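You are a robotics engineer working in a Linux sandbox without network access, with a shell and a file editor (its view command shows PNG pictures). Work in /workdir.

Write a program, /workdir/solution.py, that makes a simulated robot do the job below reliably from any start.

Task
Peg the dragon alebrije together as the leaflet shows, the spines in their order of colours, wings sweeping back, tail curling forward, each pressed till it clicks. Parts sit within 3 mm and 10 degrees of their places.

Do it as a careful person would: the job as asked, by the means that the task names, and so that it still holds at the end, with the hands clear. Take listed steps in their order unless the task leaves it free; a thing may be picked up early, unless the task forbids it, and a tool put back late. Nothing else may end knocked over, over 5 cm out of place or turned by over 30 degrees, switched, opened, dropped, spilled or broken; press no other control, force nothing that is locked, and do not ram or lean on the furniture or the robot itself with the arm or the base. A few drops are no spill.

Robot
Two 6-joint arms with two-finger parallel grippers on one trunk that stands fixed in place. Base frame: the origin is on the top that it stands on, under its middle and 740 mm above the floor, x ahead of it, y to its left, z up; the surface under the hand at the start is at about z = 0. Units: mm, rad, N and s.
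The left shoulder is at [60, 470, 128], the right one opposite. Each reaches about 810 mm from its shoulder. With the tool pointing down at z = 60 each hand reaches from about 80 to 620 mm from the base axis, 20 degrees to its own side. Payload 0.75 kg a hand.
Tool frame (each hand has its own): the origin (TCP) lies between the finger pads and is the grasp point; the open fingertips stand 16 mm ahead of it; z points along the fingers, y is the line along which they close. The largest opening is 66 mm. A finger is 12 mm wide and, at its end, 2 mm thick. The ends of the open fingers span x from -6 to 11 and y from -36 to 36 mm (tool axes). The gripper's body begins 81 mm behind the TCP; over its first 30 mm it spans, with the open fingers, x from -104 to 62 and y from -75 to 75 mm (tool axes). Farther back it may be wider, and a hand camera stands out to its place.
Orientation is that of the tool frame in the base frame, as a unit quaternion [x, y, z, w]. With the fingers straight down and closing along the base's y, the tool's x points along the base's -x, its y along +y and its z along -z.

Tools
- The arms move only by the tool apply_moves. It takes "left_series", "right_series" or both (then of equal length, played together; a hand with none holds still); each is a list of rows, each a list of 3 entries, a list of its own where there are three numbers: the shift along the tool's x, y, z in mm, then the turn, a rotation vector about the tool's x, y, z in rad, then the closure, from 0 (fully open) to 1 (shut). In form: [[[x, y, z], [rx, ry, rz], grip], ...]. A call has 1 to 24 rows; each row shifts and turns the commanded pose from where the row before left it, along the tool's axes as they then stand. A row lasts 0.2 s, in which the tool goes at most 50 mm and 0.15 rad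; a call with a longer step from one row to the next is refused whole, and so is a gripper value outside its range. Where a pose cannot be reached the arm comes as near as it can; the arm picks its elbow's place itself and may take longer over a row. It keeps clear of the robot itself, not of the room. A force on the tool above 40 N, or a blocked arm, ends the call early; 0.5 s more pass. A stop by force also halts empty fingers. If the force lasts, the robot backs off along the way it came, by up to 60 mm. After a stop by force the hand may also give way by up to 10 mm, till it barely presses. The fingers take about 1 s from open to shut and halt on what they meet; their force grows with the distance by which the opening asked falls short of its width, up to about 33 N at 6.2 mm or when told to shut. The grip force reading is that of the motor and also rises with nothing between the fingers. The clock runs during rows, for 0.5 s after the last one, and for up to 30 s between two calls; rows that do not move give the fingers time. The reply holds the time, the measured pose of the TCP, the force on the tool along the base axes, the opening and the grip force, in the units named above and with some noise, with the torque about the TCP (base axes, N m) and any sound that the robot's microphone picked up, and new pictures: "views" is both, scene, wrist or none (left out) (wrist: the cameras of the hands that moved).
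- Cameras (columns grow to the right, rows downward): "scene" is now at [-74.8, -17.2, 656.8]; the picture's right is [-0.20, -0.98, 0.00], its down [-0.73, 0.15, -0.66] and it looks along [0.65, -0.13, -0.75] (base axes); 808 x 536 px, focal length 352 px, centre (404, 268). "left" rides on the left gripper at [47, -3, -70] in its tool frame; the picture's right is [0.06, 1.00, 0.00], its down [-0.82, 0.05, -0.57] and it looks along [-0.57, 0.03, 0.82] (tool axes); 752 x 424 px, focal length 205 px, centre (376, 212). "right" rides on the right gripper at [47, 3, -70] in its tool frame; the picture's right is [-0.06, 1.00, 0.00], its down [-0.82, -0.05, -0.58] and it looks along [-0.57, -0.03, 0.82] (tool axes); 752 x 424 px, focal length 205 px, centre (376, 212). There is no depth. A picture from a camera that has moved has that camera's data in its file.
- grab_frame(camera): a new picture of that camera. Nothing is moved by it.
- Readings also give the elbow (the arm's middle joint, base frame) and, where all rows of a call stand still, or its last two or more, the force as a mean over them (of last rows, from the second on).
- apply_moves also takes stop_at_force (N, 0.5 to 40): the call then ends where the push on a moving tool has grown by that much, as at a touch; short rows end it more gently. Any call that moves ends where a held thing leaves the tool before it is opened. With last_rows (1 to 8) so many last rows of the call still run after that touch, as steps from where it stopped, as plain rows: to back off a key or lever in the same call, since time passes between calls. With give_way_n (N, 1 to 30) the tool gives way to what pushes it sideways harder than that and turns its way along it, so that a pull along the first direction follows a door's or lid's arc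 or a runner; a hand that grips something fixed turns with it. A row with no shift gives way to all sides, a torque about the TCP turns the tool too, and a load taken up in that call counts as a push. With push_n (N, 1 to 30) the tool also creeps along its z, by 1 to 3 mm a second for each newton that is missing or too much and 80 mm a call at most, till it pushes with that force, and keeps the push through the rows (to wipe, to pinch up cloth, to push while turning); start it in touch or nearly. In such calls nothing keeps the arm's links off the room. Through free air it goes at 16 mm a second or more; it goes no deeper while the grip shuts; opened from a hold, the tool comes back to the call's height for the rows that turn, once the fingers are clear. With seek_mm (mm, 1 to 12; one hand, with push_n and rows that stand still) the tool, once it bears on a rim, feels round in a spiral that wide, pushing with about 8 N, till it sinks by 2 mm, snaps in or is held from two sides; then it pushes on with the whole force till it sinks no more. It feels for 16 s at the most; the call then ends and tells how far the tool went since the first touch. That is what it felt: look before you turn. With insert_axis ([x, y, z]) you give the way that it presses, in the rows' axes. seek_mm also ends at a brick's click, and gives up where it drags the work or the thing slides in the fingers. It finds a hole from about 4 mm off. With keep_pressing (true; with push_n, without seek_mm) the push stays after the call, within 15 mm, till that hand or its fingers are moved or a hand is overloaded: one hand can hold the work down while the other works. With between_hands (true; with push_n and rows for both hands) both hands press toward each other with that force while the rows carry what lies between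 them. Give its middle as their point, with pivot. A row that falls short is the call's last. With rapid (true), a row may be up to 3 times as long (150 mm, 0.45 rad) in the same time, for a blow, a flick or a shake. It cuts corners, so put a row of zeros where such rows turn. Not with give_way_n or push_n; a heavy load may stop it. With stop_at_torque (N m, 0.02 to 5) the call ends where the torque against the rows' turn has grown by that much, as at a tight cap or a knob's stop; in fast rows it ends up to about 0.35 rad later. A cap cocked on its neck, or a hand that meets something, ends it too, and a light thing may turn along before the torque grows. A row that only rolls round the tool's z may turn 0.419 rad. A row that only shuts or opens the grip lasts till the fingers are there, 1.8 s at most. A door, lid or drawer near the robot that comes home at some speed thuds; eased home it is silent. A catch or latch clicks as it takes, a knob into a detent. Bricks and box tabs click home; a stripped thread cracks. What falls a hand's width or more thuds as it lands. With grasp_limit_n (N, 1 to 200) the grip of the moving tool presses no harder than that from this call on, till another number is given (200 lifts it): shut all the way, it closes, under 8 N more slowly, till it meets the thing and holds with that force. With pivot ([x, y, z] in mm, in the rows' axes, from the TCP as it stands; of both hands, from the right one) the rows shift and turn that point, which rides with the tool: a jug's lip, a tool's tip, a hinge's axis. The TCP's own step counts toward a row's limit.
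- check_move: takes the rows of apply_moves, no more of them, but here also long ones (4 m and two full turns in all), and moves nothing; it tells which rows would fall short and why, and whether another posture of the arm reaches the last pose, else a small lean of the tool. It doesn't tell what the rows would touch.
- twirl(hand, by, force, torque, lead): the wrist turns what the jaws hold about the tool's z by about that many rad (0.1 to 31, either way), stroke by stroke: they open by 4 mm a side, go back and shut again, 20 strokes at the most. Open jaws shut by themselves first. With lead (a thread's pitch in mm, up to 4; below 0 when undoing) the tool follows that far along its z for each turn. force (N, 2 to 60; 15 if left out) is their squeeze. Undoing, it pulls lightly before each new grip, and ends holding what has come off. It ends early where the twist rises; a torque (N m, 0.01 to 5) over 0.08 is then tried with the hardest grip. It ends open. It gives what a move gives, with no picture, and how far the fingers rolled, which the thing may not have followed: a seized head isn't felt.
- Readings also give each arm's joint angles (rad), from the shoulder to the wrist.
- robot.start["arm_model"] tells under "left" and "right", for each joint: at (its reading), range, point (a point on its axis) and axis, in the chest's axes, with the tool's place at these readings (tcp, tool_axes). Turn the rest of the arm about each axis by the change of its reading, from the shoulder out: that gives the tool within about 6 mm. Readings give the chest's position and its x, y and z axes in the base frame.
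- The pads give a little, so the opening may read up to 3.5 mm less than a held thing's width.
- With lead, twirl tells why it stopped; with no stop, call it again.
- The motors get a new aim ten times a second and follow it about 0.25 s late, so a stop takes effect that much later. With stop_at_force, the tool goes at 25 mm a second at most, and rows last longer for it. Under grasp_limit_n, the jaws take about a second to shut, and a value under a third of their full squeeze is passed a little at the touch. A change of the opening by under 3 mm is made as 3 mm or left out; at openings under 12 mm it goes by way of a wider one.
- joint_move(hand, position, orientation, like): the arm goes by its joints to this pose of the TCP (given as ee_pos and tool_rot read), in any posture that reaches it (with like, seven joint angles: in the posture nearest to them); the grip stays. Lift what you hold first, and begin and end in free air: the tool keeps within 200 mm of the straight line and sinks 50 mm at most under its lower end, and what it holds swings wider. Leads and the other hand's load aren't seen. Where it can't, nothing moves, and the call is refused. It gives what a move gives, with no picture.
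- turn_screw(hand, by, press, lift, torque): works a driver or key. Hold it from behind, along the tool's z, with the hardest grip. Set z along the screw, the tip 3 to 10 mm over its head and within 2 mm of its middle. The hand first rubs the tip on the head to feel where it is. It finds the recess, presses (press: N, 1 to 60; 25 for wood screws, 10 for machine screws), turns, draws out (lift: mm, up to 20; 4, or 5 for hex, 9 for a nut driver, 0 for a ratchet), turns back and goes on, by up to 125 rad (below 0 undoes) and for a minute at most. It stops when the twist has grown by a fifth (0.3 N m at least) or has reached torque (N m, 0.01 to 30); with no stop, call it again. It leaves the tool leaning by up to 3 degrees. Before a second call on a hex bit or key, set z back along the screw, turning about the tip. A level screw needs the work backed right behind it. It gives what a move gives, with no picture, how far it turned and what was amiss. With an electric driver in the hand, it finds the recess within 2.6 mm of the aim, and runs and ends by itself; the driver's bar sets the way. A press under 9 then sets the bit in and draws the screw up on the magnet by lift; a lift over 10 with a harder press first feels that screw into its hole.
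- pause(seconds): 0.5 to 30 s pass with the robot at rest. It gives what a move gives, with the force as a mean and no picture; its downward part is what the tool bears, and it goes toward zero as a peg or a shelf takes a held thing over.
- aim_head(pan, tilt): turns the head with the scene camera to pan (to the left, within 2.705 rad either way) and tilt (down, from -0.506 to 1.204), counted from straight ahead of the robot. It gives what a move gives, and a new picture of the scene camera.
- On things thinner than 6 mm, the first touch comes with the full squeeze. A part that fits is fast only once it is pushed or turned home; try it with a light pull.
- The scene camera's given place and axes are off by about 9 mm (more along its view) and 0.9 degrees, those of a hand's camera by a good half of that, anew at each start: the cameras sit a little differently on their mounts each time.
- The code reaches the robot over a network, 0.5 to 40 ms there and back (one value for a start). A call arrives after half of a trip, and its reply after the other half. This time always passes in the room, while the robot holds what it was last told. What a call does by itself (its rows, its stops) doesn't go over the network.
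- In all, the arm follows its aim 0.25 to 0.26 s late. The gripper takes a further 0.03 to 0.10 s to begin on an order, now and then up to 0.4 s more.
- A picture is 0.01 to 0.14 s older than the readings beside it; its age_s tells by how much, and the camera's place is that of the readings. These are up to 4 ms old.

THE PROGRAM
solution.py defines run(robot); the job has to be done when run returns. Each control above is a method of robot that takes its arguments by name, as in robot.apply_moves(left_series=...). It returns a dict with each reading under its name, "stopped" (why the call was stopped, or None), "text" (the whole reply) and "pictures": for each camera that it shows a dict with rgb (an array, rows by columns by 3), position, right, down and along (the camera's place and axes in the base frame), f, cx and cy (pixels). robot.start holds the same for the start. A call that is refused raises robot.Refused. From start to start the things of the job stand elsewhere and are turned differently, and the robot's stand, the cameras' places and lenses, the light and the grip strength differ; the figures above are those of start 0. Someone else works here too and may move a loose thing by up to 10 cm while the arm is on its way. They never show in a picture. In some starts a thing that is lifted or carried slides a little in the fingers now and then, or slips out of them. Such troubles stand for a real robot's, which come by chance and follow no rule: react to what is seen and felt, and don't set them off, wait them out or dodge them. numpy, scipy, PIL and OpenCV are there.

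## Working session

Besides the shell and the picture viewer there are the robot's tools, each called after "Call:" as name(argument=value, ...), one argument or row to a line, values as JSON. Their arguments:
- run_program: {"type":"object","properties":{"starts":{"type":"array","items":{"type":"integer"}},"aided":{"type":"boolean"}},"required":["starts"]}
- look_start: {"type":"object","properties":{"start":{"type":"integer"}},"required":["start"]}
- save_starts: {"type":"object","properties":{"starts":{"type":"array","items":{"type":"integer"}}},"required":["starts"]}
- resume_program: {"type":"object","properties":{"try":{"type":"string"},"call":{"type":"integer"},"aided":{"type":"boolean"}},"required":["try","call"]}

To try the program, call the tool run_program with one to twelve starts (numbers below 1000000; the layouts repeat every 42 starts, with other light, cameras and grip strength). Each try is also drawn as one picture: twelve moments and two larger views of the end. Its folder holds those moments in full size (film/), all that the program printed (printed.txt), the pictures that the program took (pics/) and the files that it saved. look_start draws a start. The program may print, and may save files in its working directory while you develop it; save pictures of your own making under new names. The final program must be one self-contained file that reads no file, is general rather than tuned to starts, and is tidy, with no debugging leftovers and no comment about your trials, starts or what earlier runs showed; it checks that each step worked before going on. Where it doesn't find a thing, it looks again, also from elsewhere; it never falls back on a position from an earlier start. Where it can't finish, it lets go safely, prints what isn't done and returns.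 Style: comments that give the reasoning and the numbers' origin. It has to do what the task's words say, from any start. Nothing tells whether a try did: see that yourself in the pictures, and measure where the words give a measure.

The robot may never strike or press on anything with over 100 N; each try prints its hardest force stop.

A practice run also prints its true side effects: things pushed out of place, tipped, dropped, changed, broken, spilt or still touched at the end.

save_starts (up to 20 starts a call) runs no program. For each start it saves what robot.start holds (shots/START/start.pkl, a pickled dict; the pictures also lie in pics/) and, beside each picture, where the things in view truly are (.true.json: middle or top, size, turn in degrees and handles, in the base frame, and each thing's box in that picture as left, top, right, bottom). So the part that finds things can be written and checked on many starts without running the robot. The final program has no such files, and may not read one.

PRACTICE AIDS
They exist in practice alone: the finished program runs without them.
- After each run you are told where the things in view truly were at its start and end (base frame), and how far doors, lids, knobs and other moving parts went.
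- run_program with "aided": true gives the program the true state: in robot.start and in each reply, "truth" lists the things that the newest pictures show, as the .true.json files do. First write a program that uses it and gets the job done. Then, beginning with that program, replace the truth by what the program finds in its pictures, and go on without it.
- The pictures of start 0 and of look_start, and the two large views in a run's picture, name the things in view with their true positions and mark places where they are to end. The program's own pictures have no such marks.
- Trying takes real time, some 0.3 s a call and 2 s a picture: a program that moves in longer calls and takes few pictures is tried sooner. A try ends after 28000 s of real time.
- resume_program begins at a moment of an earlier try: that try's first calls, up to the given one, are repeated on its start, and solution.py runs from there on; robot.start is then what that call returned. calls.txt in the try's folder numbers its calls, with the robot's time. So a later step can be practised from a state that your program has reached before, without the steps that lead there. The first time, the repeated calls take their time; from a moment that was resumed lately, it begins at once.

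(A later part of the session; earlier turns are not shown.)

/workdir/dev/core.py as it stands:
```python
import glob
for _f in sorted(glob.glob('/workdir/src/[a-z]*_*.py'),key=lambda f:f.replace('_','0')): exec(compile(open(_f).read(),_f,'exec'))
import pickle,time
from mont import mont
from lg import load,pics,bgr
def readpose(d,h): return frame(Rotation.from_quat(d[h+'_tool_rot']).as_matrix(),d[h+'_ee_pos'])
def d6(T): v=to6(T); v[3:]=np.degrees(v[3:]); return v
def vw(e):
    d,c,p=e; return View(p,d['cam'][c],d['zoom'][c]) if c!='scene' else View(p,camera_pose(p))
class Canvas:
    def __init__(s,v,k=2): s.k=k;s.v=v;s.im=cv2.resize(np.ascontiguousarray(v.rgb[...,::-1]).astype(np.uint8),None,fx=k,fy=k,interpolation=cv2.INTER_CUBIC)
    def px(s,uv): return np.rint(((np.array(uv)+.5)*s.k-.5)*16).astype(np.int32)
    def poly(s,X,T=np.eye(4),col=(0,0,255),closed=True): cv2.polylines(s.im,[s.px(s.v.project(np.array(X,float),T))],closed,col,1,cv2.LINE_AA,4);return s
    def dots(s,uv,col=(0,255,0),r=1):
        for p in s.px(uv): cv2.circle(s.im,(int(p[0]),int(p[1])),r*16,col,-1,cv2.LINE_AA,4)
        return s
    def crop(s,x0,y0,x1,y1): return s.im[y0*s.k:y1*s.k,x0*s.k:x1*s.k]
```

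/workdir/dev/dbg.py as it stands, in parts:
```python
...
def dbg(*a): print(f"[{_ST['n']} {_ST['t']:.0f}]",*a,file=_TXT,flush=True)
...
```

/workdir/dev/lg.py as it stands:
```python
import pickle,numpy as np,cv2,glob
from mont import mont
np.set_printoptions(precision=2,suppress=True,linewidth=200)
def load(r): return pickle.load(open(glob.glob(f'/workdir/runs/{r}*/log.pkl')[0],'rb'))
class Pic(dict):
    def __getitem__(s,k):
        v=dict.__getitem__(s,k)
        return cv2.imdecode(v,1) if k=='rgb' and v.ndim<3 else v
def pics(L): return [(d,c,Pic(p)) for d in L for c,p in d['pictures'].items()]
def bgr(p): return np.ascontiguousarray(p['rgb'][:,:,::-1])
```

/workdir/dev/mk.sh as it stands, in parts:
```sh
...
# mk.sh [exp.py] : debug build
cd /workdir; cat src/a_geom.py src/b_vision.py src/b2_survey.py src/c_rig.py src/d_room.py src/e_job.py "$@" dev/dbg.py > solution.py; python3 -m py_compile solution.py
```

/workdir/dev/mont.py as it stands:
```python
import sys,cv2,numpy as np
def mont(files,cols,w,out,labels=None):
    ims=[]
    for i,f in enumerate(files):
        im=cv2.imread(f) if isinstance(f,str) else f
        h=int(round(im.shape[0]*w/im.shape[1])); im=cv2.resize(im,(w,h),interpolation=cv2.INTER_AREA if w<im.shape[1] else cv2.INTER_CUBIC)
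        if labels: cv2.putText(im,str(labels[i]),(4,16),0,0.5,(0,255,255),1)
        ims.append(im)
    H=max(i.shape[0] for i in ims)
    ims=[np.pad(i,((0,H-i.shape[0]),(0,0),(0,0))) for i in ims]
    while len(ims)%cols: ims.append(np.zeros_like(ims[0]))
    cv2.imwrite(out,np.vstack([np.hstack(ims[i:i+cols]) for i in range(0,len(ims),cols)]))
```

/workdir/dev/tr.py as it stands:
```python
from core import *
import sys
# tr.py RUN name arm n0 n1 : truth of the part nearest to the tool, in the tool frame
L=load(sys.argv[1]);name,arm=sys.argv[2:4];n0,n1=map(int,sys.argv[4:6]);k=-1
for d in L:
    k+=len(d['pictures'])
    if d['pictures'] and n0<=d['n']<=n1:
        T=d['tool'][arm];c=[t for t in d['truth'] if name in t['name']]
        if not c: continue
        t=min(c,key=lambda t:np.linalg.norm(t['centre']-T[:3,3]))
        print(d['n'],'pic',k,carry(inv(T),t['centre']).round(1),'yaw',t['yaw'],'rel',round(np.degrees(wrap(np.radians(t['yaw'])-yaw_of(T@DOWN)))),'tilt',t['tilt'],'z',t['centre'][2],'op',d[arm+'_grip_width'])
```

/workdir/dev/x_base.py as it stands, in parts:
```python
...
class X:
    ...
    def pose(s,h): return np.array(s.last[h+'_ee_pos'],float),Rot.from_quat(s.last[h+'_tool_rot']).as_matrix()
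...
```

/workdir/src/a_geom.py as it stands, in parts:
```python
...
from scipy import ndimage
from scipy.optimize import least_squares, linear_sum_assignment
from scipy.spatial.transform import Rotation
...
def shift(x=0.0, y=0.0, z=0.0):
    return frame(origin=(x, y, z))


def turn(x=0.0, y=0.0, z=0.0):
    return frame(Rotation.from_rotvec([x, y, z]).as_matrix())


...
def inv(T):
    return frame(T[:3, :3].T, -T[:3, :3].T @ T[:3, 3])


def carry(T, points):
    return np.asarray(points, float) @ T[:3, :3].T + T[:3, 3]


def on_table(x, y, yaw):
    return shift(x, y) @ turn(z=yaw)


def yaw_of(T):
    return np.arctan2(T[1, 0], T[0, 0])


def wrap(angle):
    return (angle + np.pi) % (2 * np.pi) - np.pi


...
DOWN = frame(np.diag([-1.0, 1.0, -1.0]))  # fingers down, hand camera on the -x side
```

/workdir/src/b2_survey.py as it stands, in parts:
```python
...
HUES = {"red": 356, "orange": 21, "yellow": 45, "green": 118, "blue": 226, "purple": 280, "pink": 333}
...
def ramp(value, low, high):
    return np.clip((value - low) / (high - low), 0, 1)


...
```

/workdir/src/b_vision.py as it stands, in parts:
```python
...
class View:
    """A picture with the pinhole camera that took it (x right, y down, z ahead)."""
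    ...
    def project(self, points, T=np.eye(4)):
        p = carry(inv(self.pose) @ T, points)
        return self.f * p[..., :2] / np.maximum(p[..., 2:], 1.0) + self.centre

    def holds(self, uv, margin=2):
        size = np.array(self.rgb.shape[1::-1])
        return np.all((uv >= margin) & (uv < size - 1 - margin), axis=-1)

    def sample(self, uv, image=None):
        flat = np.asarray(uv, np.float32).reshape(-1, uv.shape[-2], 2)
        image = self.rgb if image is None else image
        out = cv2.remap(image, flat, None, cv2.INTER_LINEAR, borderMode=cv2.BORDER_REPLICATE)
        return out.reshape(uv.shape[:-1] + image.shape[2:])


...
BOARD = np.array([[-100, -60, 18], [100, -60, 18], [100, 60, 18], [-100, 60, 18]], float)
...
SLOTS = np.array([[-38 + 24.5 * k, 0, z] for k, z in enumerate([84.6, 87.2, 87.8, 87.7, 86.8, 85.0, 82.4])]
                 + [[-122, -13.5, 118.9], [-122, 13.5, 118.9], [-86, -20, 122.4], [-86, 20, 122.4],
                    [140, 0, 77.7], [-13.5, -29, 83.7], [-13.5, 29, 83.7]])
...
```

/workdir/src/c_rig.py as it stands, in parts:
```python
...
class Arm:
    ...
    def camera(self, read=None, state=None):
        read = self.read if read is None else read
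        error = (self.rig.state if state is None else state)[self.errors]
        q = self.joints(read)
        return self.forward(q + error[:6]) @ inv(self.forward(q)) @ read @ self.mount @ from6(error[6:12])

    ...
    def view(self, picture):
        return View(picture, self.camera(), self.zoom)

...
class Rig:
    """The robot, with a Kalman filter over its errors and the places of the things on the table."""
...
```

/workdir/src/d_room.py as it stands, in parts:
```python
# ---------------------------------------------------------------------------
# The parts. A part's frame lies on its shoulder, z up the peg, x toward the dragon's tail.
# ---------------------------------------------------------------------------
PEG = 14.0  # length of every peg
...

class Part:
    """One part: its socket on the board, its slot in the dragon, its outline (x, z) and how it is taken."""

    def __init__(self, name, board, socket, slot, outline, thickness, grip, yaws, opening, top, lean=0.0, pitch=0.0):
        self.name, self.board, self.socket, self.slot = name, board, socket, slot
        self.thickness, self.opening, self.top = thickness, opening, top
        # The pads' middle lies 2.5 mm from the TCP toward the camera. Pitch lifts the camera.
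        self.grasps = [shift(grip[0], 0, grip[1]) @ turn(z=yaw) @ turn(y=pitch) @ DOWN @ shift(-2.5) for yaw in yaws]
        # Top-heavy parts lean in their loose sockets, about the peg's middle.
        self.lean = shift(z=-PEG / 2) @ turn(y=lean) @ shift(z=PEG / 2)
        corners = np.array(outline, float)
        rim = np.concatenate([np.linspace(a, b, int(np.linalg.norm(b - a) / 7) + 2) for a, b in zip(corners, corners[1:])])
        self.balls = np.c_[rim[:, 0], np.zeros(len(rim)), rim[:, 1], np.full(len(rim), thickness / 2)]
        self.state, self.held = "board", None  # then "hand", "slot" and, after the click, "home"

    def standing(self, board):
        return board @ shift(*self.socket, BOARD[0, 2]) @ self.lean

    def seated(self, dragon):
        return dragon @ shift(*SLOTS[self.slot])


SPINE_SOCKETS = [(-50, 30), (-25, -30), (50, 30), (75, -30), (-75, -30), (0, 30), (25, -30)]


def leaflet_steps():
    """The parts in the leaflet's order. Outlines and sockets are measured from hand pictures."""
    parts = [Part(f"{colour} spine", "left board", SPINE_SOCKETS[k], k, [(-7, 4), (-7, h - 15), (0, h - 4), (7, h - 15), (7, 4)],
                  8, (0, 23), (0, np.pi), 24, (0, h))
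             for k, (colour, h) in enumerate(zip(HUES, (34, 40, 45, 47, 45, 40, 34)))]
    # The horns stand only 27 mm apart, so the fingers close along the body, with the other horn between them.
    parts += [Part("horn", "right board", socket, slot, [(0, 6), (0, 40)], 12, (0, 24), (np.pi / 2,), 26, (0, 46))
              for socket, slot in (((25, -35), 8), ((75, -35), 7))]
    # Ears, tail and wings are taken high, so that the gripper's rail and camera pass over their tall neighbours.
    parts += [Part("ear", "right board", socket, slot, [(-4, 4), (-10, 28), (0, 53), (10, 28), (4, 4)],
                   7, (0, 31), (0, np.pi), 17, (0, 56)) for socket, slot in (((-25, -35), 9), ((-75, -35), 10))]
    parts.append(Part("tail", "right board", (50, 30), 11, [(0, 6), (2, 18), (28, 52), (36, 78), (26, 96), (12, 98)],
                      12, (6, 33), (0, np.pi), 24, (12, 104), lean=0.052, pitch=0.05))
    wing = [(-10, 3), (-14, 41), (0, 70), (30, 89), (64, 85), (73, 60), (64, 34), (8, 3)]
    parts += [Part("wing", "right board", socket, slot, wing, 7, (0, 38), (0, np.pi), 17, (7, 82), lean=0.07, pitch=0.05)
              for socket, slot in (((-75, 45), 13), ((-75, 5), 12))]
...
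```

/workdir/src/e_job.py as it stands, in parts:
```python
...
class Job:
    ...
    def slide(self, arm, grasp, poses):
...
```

View /workdir/tmp/m.png

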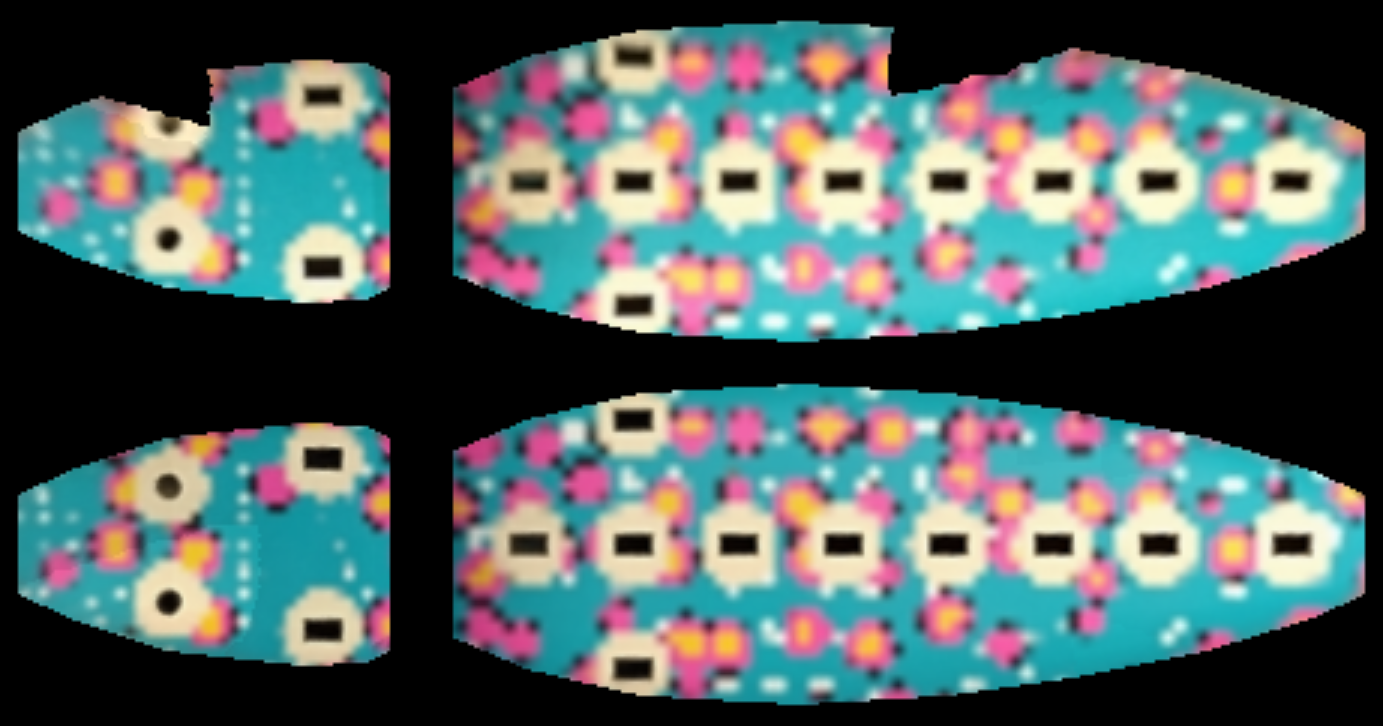

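```bash
cd /workdir && sed -n '/^\[387 585\] =====/,/^\[398 /p' runs/034_start1/dbg.txt | grep -v PIC | sed 's/  */ /g' | cut -c1-150 | head -12; grep -n snap runs/034_start1/dbg.txt | cut -c1-70 | sed -n 7,10p; python3 - <<'E'
import re,glob
for f in sorted(glob.glob('/workdir/runs/03[24]*/dbg.txt')):
    out=[];
    for l in open(f):
        if '=====' in l: out.append('| '+l.split()[3])
        elif 'PECK' in l: out.append('p')
        elif ' press ' in l: t=l.split();out.append(f"{t[3]}:{t[4]}")
        elif 'snap' in l: out.append('*')
    s=' '.join(out)
    if 'p' in out: print(f.split('/')[3],s[s.find('| horn'):][:900],'\n   spines',re.sub(r'(\d+):[\d.-]+',r'\1',s[:s.find('| horn')]))
E
cd dev; python3 tr.py 034_start1 horn right 330 396
```

```text
[387 585] ===== horn slot
[388 587] travel left [232.26 38.09 144.25] room 117 0
[389 592] left dragon innov [ -4.75 -21.14 -0.3 0.04 0.02 -6.49] True -> [155.61 -78.2 42.62]
[392 596] hover [[-1.0, -0.6, -1.1]] [0.35 0.03 0.09]
[393 598] dragon grip 46.8 [-0.31 0.13 4.93]
[394 600] hold [ 0.12 -1.41 12.9 ] [ 1.58 0.17 0.71 -0.42 -0.52 0.31]
[394 600] travel right [ 70.38 -165.34 211.95] room 49 0
219:[254 398] REPLY None ['heard: snap']
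247:[301 460] REPLY None ['heard: snap']
322:[404 616] REPLY None ['heard: snap']
345:[434 657] REPLY None ['heard: snap']
032_start4 | horn p p * 8:6.6 | horn p 8:4.1 13:4.6 18:9.9 8:6.0 14:6.2 * 20:7.2 | ear p 8:4.3 13:4.5 18:4.7 * 24:8.9 | ear p 8:6.3 * 13:7.3 | tail p 8:5.5 13:5.8 * 18:6.8 | wing p 8:6.7 13:6.7 * 18:7.7 | wing p p p p p p | wing p p p p p p | wing p p p p p p | wing p p p p p p 
   spines | red p p 8 13 * 18 | orange p 8 13 18 * 24 | yellow p 8 13 18 * 24 | green p 8 13 18 * 24 | blue p * 8 | purple p * 8 | pink p 8 13 * 18 
034_start1 | horn p 8:2.9 13:3.0 * 18:5.9 | horn p 8:6.1 13:6.2 18:7.7 24:11.5 30:11.5 8:7.6 14:7.8 20:7.7 25:7.7 30:7.8 | horn 8:7.5 14:7.7 * 20:8.7 | ear p 8:5.7 13:5.7 18:5.9 * 24:7.2 | ear p 8:6.1 13:6.1 18:6.3 * 24:7.8 | tail | tail | tail | tail 
   spines | red | red p 8 13 18 24 * 30 | orange p * 8 | yellow p * 8 | green p 8 13 18 24 * 30 | blue p 8 13 18 * 24 | purple p 8 13 18 * 24 | pink p 8 13 18 * 24 
034_start3 | horn p p 8:5.4 * 13:6.4 | horn p 8:5.6 13:5.8 * 18:7.2 | ear p 8:6.9 13:7.2 18:7.5 * 24:8.5 | ear p 8:7.3 13:7.5 * 18:8.5 | tail p 8:3.7 13:4.1 * 18:6.1 | wing p * 8:7.5 | wing p 8:5.9 13:6.0 18:6.2 * 24:7.6 
   spines | red p p 8 13 * 18 | orange p 8 13 18 * 24 | yellow p 8 * 13 | green p 8 * 13 | blue p 8 13 18 * 24 | purple p 8 13 18 * 24 | pink p * 8 
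034_start5 | horn p 8:4.0 * 13:6.4 | horn p * 8:5.1 | ear p * 8:5.1 | ear p 8:5.3 13:5.5 * 18:7.0 | tail | tail p p * 8:6.2 | wing p 8:6.2 13:6.3 18:6.4 * 24:10.8 | wing p 8:5.3 13:5.4 * 18:6.5 
   spines | red | red | red p 8 13 18 * 24 | orange p 8 13 18 24 8 14 * 20 | yellow p 8 13 18 24 8 14 * 20 | green p 8 13 18 * 24 | blue p * 8 | purple p 8 13 18 * 24 | pink p * 8 
034_start6 | horn p 8:6.6 13:6.7 * 18:10.8 | horn p 8:5.4 13:5.7 * 18:8.9 | ear p 8:7.5 13:7.7 18:8.1 * 24:10.0 | ear p 8:2.7 * 13:3.7 | tail p p * 8:6.6 | wing p 8:5.5 13:5.5 18:5.7 * 24:7.0 | wing p p p p p p | wing p p p p p p | wing p p p p p p | wing p p p p p p 
   spines | red p 8 13 18 * 24 | orange p 8 13 * 18 | yellow p 8 13 * 18 | green p * 8 | blue p * 8 | purple p * 8 | pink p 8 13 18 * 24 
332 pic 61 [ -2.7   1.7 130.8] yaw -68.0 rel -90 tilt 0 z 34.0 op 25.7
334 pic 62 [-2.4  1.2 45.6] yaw -68.0 rel -90 tilt 0 z 34.0 op 25.7
340 pic 63 [-0.7  1.5  5.5] yaw -68.0 rel -91 tilt 0 z 112.0 op 10.9
341 pic 64 [2.1 0.4 5.8] yaw 42.0 rel -91 tilt 0 z 212.0 op 10.9
343 pic 65 [1.8 0.2 6.4] yaw 42.0 rel -91 tilt 0 z 170.0 op 10.9
361 pic 66 [ 1.8 -0.5 69.7] yaw 49.0 rel -84 tilt 0 z 138.0 op 30.0
384 pic 67 [ 5.5  1.6 78. ] yaw 49.0 rel -83 tilt 0 z 138.0 op 0.0
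387 pic 68 [211.  299.3 167.9] yaw 49.0 rel 49 tilt 0 z 138.0 op 0.0
389 pic 69 [212.  299.4 168.2] yaw 49.0 rel 49 tilt 0 z 138.0 op 0.0
```

```bash
cd /workdir/dev && cat > held.py <<'E'
from core import *
import re
def episodes(run):
    "list of (part index, [picture ids while held])"
    f=glob.glob(f'/workdir/runs/{run}*/dbg.txt')[0];out=[];on=False;k=-1
    for l in open(f):
        if ' closed ' in l: k+=1;out.append((k,[]));on=True
        elif ' press ' in l or 'TROUBLE' in l: on=False
        elif ' PIC ' in l and on: out[-1][1].append(int(l.split()[3]))
    return out
if __name__=='__main__':
    ims=[];lab=[]
    for run in('034_start3','034_start6'):
        P=pics(load(run));E=episodes(run)
        for k in(0,3,7,9,11):
            for i in(E[k][1][0],E[k][1][-1]): ims.append(bgr(P[i][2])[90:330,316:436]);lab.append(i)
    mont(ims,10,180,'/workdir/tmp/m.png',lab)
E
python3 held.py
```

```text
(no output)
```

View /workdir/tmp/m.png

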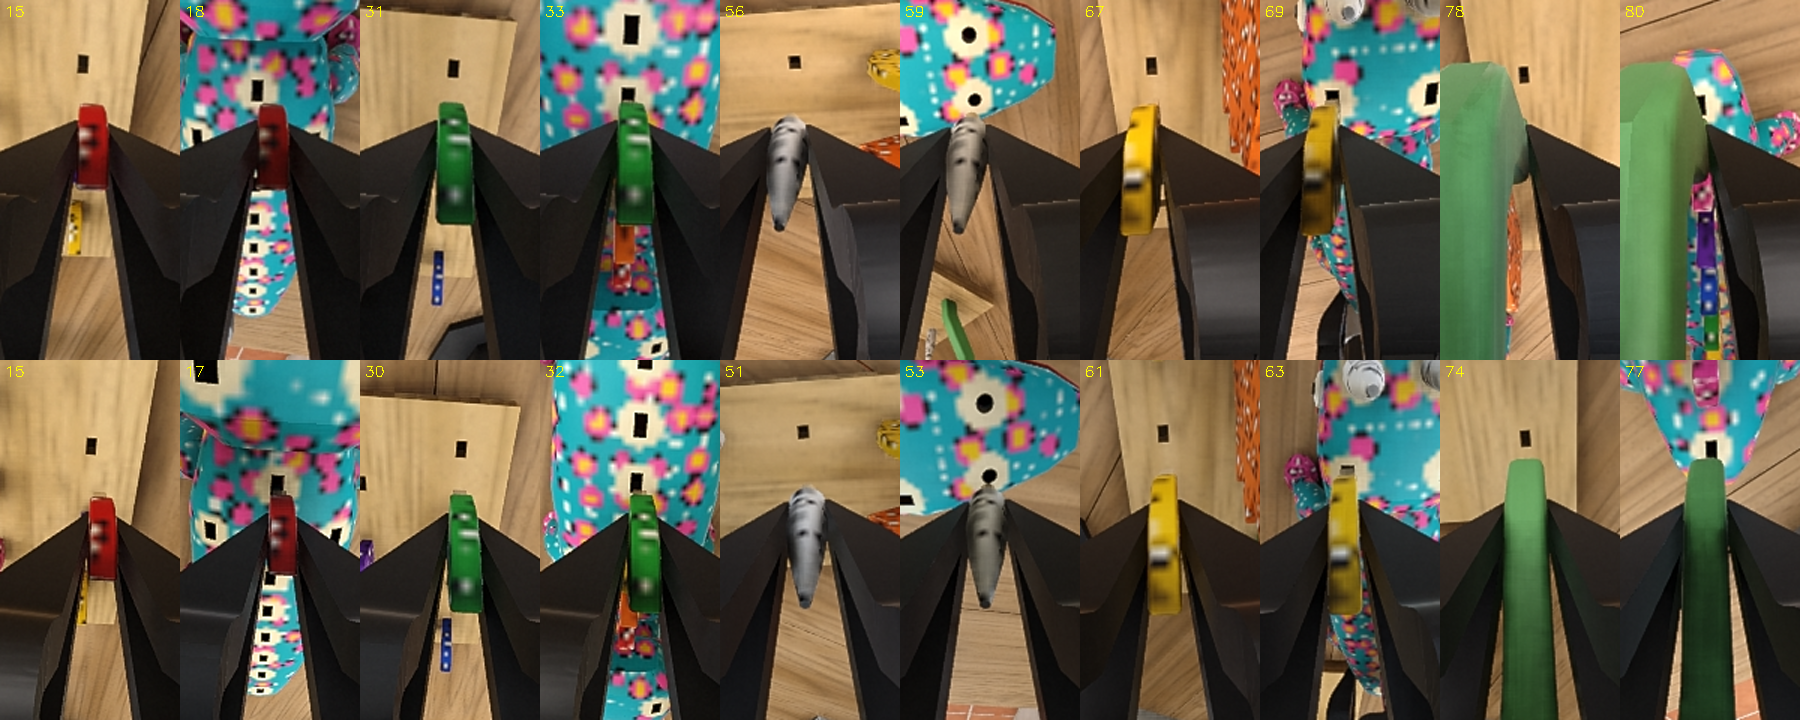

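```bash
cd /workdir && python3 - <<'E'
s=open('src/d_room.py').read()
a=s.index('class Part:');b=s.index('# ---------------------------------------------------------------------------\n# The room')
new='''class Part:
    """One part: its socket on the board, its slot in the dragon, its outline (x, z) and how it is taken."""

    def __init__(self, name, board, socket, slot, outline, thickness, grips, opening, top, lean=0.0, yaw=0.0):
        self.name, self.board, self.socket, self.slot = name, board, socket, slot
        self.thickness, self.opening, self.top, self.yaw = thickness, opening, top, yaw
        # A grip is (x, z, yaw, pitch); pitch lifts the camera. The pads' middle lies 2.5 mm from the TCP toward it.
        self.grasps = [shift(x, 0, z) @ turn(z=a) @ turn(y=b) @ DOWN @ shift(-2.5) for x, z, a, b in grips]
        # Top-heavy parts lean in their loose sockets, about the peg's middle.
        self.lean = shift(z=-PEG / 2) @ turn(y=lean) @ shift(z=PEG / 2)
        corners = np.array([(x, 0, z) for x, z in outline], float)
        self.rim = np.concatenate([np.linspace(a, b, int(np.linalg.norm(b - a) / 0.1), endpoint=False)
                                   for a, b in zip(corners, np.roll(corners, -1, axis=0))])
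        self.balls = np.c_[self.rim[::50], np.full(len(self.rim[::50]), thickness / 2)]
        self.balls[:, [0, 2]] += 2.5 * np.sign(self.balls[:, [0, 2]].mean(0) - self.balls[:, [0, 2]])
        self.state, self.held = "board", None  # then "hand", "slot" and, after the click, "home"

    def standing(self, board):
        return board @ shift(*self.socket, BOARD[0, 2]) @ self.lean @ turn(z=self.yaw)

    def seated(self, dragon):
        return dragon @ shift(*SLOTS[self.slot]) @ turn(z=self.yaw)


SPINE_SOCKETS = [(-50, 30), (-25, -30), (50, 30), (75, -30), (-75, -30), (0, 30), (25, -30)]


def leaflet_steps():
    """The parts in the leaflet's order. Outlines and sockets are measured from hand pictures."""
    def both_sides(half):
        return [(-x, z) for x, z in half] + half[::-1]

    def either_way(x, z, pitch=0.0):
        return (x, z, 0, pitch), (x, z, np.pi, pitch)

    parts = [Part(f"{colour} spine", "left board", SPINE_SOCKETS[k], k, both_sides([(8.5, 0), (10.5, 0.3 * h), (7.5, 0.65 * h), (0.1, h)]),
                  8, either_way(0, 23), 24, (0, h))
             for k, (colour, h) in enumerate(zip(HUES, (34, 40, 45, 47, 45, 40, 34)))]
    # The horns stand only 27 mm apart, so the fingers close along the body, with the other horn between them.
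    parts += [Part("horn", "right board", socket, slot, both_sides([(7, 0), (6.5, 15), (4.3, 32), (1.2, 46)]),
                   12, [(0, 24, 0, 0)], 26, (0, 46), yaw=np.pi / 2) for socket, slot in (((25, -35), 8), ((75, -35), 7))]
    # Ears, tail and wings are taken high, so that the gripper's rail and camera pass over their tall neighbours.
    parts += [Part("ear", "right board", socket, slot, both_sides([(7, 0), (12.5, 19), (11.5, 36), (0.1, 55)]),
                   7, either_way(0, 31), 17, (0, 56)) for socket, slot in (((-25, -35), 9), ((-75, -35), 10))]
    tail = [(-8, 0), (-6, 28), (19, 65), (19, 80), (10, 92), (5, 102), (12, 105), (22, 99), (36, 82), (36, 57), (10, 18), (8, 0)]
    parts.append(Part("tail", "right board", (50, 30), 11, tail, 12, either_way(6, 33, 0.05), 24, (12, 104), lean=0.052))
    wing = [(-11, 0), (-14, 44), (0, 73), (30, 89), (66, 85), (57, 65), (72, 60), (55, 44), (64, 34), (33, 19), (10, 0)]
    parts += [Part("wing", "right board", socket, slot, wing, 7, either_way(0, 38, 0.05), 17, (7, 82), lean=0.07)
              for socket, slot in (((-75, 45), 13), ((-75, 5), 12))]
    return parts


class Hold:
    """How a part lies between the fingers, followed in the pictures of the hand's own camera.

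    The pads leave it only their own plane to slide and turn in. The camera sees it edge on: its ends
    and dots give directions, and the width of the edge gives distance.
    """

    def __init__(self, part, pose, view):
        self.first = self.pose = pose  # in the tool frame, as is the view
        self.slide = np.zeros(3)
        eye = carry(inv(pose), view.pose[:3, 3]) * [1, 0, 1]
        ray = part.rim - eye
        angle, distance = np.arctan2(ray[:, 0], -ray[:, 2]), np.linalg.norm(ray, axis=1)
        # One row of points a pixel, on the nearest edge, and a few rows and a millimetre beyond the outline.
        rows = np.rint((angle - angle.min()) * view.f).astype(int)
        depth = np.full(rows.max() + 1, np.inf)
        np.minimum.at(depth, rows, distance)
        depth = np.pad(ndimage.minimum_filter1d(depth, 3), 6, mode="edge")
        angle = angle.min() + (np.arange(len(depth)) - 6) / view.f
        middle = eye + depth[:, None] * np.c_[np.sin(angle), 0 * angle, -np.cos(angle)]
        points = middle[:, None] + np.outer(np.linspace(-1, 1, 15), [0, part.thickness / 2 + 1, 0])
        self.points = points[view.holds(view.project(points, pose), 10).all(1)]
        self.pad = carry(inv(pose), [2.5, 0, 0])
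        self.white = part.name == "horn"
        self.reference = view.sample(view.project(self.points, pose), self.likeness(view))

    def likeness(self, view):
        """A map that is 1 on the part's plain paint, in light or shade, and 0 on its dots and most else."""
        uv = view.project(self.points[8:-8, 5:10], self.pose)
        bright = view.rgb.sum(2)
        tint = (view.rgb - bright[..., None] / 3) / (bright[..., None] + 25)
        own = np.median(view.sample(uv, tint), axis=(0, 1))
        like = np.exp(-np.sum((tint - own) ** 2, 2) / (0.06 + 0.35 * np.linalg.norm(own)) ** 2)
        beside = cv2.morphologyEx(bright, cv2.MORPH_CLOSE, np.ones((13, 1)))
        like *= ramp(bright / (beside + 1), 0.4, 0.9)
        if self.white:
            like *= ramp(bright / np.median(view.sample(uv, bright)), 0.35, 0.6)
        return np.float32(like)

    def moved(self, slide):
        return self.first @ shift(*self.pad + [slide[0], 0, slide[1]]) @ turn(y=slide[2]) @ shift(*-self.pad)

    def follow(self, view):
        """Update the pose from a new picture. Returns how well that fits, 1 at best."""
        like = self.likeness(view)
        scale = np.array([1.5, 3.0, 0.07])  # how far a slide usually goes: along, down (mm) and round (rad)

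        def misfit(slide, image, reference):
            seen = view.sample(view.project(self.points, self.moved(slide)), image)
            return np.mean(np.tanh(np.abs(seen - reference) / 0.5) ** 2) + 0.002 * np.sum(((slide - self.slide) / scale) ** 2)

        starts = [self.slide + scale * [0, down, round_] for down in (0, -1, -2) for round_ in (0, -1, 1, -2, 2)]
        soft, blurred = cv2.GaussianBlur(like, (0, 0), 1.5), ndimage.gaussian_filter1d(self.reference, 1.5, axis=0)
        best = min(starts, key=lambda slide: misfit(slide, soft, blurred))
        for image, reference, size in ((soft, blurred, 0.5), (like, self.reference, 0.15)):
            best = minimize(misfit, best, (image, reference), "Nelder-Mead", options={
                "initial_simplex": best + size * np.vstack([np.zeros(3), np.diag(scale)]), "xatol": 0.02, "fatol": 1e-5}).x
        seen = view.sample(view.project(self.points, self.moved(best)), like)
        self.slide, self.pose = best, self.moved(best)
        return np.corrcoef(seen.ravel(), self.reference.ravel())[0, 1]


'''
open('src/d_room.py','w').write(s[:a]+new+s[b:])
s=open('src/a_geom.py').read().replace('from scipy.optimize import least_squares, linear_sum_assignment','from scipy.optimize import minimize');open('src/a_geom.py','w').write(s)
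E
cd dev; cat > h1.py <<'E'
from held import *
import sys
ims=[]
for run in sys.argv[1:]:
    P=pics(load(run));E=episodes(run);parts=leaflet_steps()
    for k,ids in E:
        if k>13: break
        part=parts[k]
        def V(i): d,c,p=P[i];return View(p,inv(d['tool'][c])@d['cam'][c],d['zoom'][c])
        d,c,p=P[ids[0]];B=on_table(*d['state'][Rig.THINGS[part.board]])
        g=min(part.grasps,key=lambda g:abs(wrap(yaw_of(part.standing(B)@g)-yaw_of(d['tool'][c]))))
        h=Hold(part,inv(g),V(ids[0]));out=[];t=time.time()
        for i in ids[1:5]:
            q=h.follow(V(i));tip=carry(inv(h.first)@h.pose,[0,0,-14])-[0,0,-14]
            out.append(f"{tip[0]:.1f},{tip[2]:.1f},{np.degrees(h.slide[2]):.1f} q{q:.2f}")
        print(run[-1],part.name[:6],' | '.join(out))
E
time python3 h1.py 034_start6 034_start3 032
```

```text
6 red sp 0.4,-1.7,-0.8 q0.97 | 1.0,-1.6,-1.6 q0.96
6 orange 0.4,-0.2,-0.3 q0.96 | 0.7,-0.3,-0.6 q0.95
6 yellow 0.8,-1.1,-2.4 q0.91 | 1.1,-1.8,-2.1 q0.90
6 green  0.3,-0.1,-0.5 q0.96 | 0.0,-0.3,-0.3 q0.97
6 blue s -0.4,0.0,0.4 q0.98 | -0.1,0.2,-0.1 q0.98
6 purple -0.2,-0.4,0.5 q0.97 | -0.0,-0.5,0.4 q0.97
6 pink s 0.6,-2.6,-0.8 q0.95 | 0.5,-3.0,-0.2 q0.95
6 horn -0.1,1.8,-1.4 q0.87 | 0.0,3.2,-2.7 q0.77
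6 horn 0.4,0.3,-1.1 q0.90 | 0.1,1.5,-1.5 q0.74
6 ear 0.8,-0.7,-0.3 q0.93 | 0.7,-1.1,0.1 q0.92
6 ear 0.8,-5.5,0.4 q0.90 | 1.2,-6.2,0.4 q0.91
6 tail 0.2,-1.1,0.3 q0.96 | 0.4,-1.9,0.4 q0.95 | 0.9,-2.3,-0.6 q0.95
6 wing 0.0,-0.3,0.2 q0.89 | 0.2,-0.7,0.5 q0.88
6 wing -2.6,0.2,3.5 q0.85 | -2.7,0.2,3.7 q0.86 | -4.4,0.6,5.7 q0.83 | -3.9,1.1,4.7 q0.78
3 red sp 0.2,-0.3,0.2 q0.97 | 0.2,0.0,0.0 q0.95 | 0.3,-0.5,0.2 q0.97
3 orange 0.7,-0.1,-0.9 q0.95 | 0.3,0.0,-0.5 q0.96
3 yellow 0.5,-0.6,-0.1 q0.92 | 0.6,-0.5,-0.3 q0.93
3 green  0.3,0.4,-0.1 q0.95 | 0.4,0.3,-0.4 q0.93
3 blue s -0.2,1.0,-0.6 q0.97 | 0.2,1.5,-1.3 q0.97
3 purple 0.4,1.0,0.6 q0.97 | 0.5,1.3,0.2 q0.94
3 pink s 0.6,0.4,-0.4 q0.91 | 0.3,0.6,0.0 q0.91
3 horn -0.5,0.9,0.1 q0.87 | 0.7,2.2,-2.5 q0.75 | -0.0,2.6,-1.5 q0.80
3 horn -0.1,0.6,-0.4 q0.88 | 0.4,0.7,-1.2 q0.65
3 ear 1.2,0.7,-1.6 q0.90 | 1.4,0.9,-1.9 q0.91
3 ear 0.5,-0.3,-0.2 q0.93 | 0.8,-0.3,-0.4 q0.92
3 tail 0.1,0.3,0.0 q0.97 | -0.1,0.1,0.2 q0.97
3 wing 0.6,-0.2,-0.3 q0.92 | 0.6,-0.2,-0.3 q0.92
3 wing 0.7,-0.1,-0.4 q0.86 | 0.9,-0.2,-0.5 q0.85
2 red sp 0.4,-3.0,-0.1 q0.96 | 0.2,-3.0,0.2 q0.94 | 0.5,-3.0,-0.3 q0.96
2 orange 1.2,-0.9,-0.9 q0.96 | 0.5,-1.4,0.3 q0.96
2 yellow 1.1,-2.5,-1.6 q0.92 | 1.1,-2.7,-1.4 q0.93
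2 green  -0.3,-0.3,0.5 q0.96 | -0.1,-0.3,0.3 q0.95
2 blue s -0.7,0.9,-0.2 q0.97 | -0.8,0.9,0.0 q0.96
2 purple -0.8,-0.3,0.9 q0.96 | -0.9,0.2,0.8 q0.92
2 pink s -0.3,-0.5,0.9 q0.95 | 0.1,-0.9,0.7 q0.97
2 horn 0.1,-0.9,0.6 q0.90 | 0.3,-1.0,0.4 q0.76 | -0.2,-0.7,1.3 q0.80
2 horn 0.0,-1.3,1.0 q0.93 | 0.8,0.7,-1.6 q0.70
2 ear 0.9,-2.5,-0.5 q0.87 | 0.9,-3.4,0.0 q0.89
2 ear 1.0,-0.6,-0.5 q0.91 | 0.9,-1.1,-0.1 q0.91
2 tail 0.6,0.3,-0.3 q0.97 | 1.6,0.4,-1.0 q0.98
2 wing 0.7,-0.4,-0.3 q0.85 | 0.6,-0.3,-0.2 q0.86
2 wing -4.2,0.3,6.0 q0.75 | -4.7,-0.2,7.1 q0.74 | -5.3,-0.1,7.8 q0.71 | -5.4,-0.5,8.2 q0.68
real	0m5.176s
user	0m5.001s
sys	0m0.342s
```

```bash
cd /workdir/dev && cat > h2.py <<'E'
from held import *
import sys
for run in sys.argv[1:]:
    P=pics(load(run));E=episodes(run);parts=leaflet_steps();o=[]
    for k,ids in E:
        if k>13: break
        r=[]
        for i in ids[:3]:
            d,c,p=P[i];T=d['tool'][c];t=min([t for t in d['truth'] if parts[k].name in t['name']],key=lambda t:np.linalg.norm(t['centre']-T[:3,3]))
            r.append(carry(inv(T),t['centre'])[2])
        o.append(f"{parts[k].name[:3]} {r[1]-r[0]:.1f} {r[-1]-r[0]:.1f}")
    print(run,' | '.join(o))
P=pics(load('034_start6'));E=episodes('034_start6')
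mont([bgr(P[i][2])[130:290,346:416] for k in(6,10,7,8) for i in E[k][1][:3]],12,140,'/workdir/tmp/m.png',[i for k in(6,10,7,8) for i in E[k][1][:3]])
E
python3 h2.py 034_start6 032 034_start3 034_start5 034_start1
```

```text
034_start6 red 1.7 2.4 | ora 0.1 -0.4 | yel 2.5 1.5 | gre -0.1 -0.1 | blu 0.0 0.2 | pur 0.3 -0.0 | pin 2.6 2.8 | hor -0.6 -1.1 | hor -1.0 -0.6 | ear -1.4 -1.3 | ear 1.9 2.0 | tai 2.2 2.3 | win -0.3 -0.3 | win 1.6 1.4
032 red 1.5 1.9 | ora -0.4 -0.5 | yel 1.9 2.4 | gre -0.6 -0.1 | blu -0.2 -0.1 | pur -1.1 -0.8 | pin 0.0 -1.0 | hor 0.1 0.0 | hor -0.5 0.1 | ear 2.2 1.6 | ear -0.0 -0.0 | tai -0.9 -0.8 | win 0.1 1.1 | win 3.5 3.6
034_start3 red -0.3 -1.0 | ora -0.6 -0.4 | yel -0.1 -0.3 | gre -1.1 -0.9 | blu -0.4 -1.0 | pur -0.4 -0.4 | pin -0.5 -0.8 | hor -1.4 -1.2 | hor -1.3 -0.8 | ear -0.4 -0.6 | ear -1.6 -0.7 | tai 1.4 2.3 | win 1.0 1.0 | win -0.1 0.0
034_start5 red -0.5 0.5 | ora -0.8 -0.7 | yel -0.6 0.1 | gre -0.4 0.0 | blu -0.2 0.3 | pur -0.6 0.3 | pin 0.0 -0.0 | hor 0.2 -0.1 | hor 0.3 0.0 | ear -1.0 -1.0 | ear 0.4 -0.1 | tai 0.2 0.7 | win 0.2 -0.2 | win -0.0 0.3
034_start1 red 0.5 0.6 | ora -0.1 -0.1 | yel 0.1 -0.8 | gre -0.1 0.5 | blu -0.3 -0.3 | pur -0.1 0.5 | pin 0.4 0.4 | hor 0.4 1.3 | hor 0.3 0.8 | ear 0.7 0.5 | ear 0.5 -0.2 | tai 0.3 -0.6
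```

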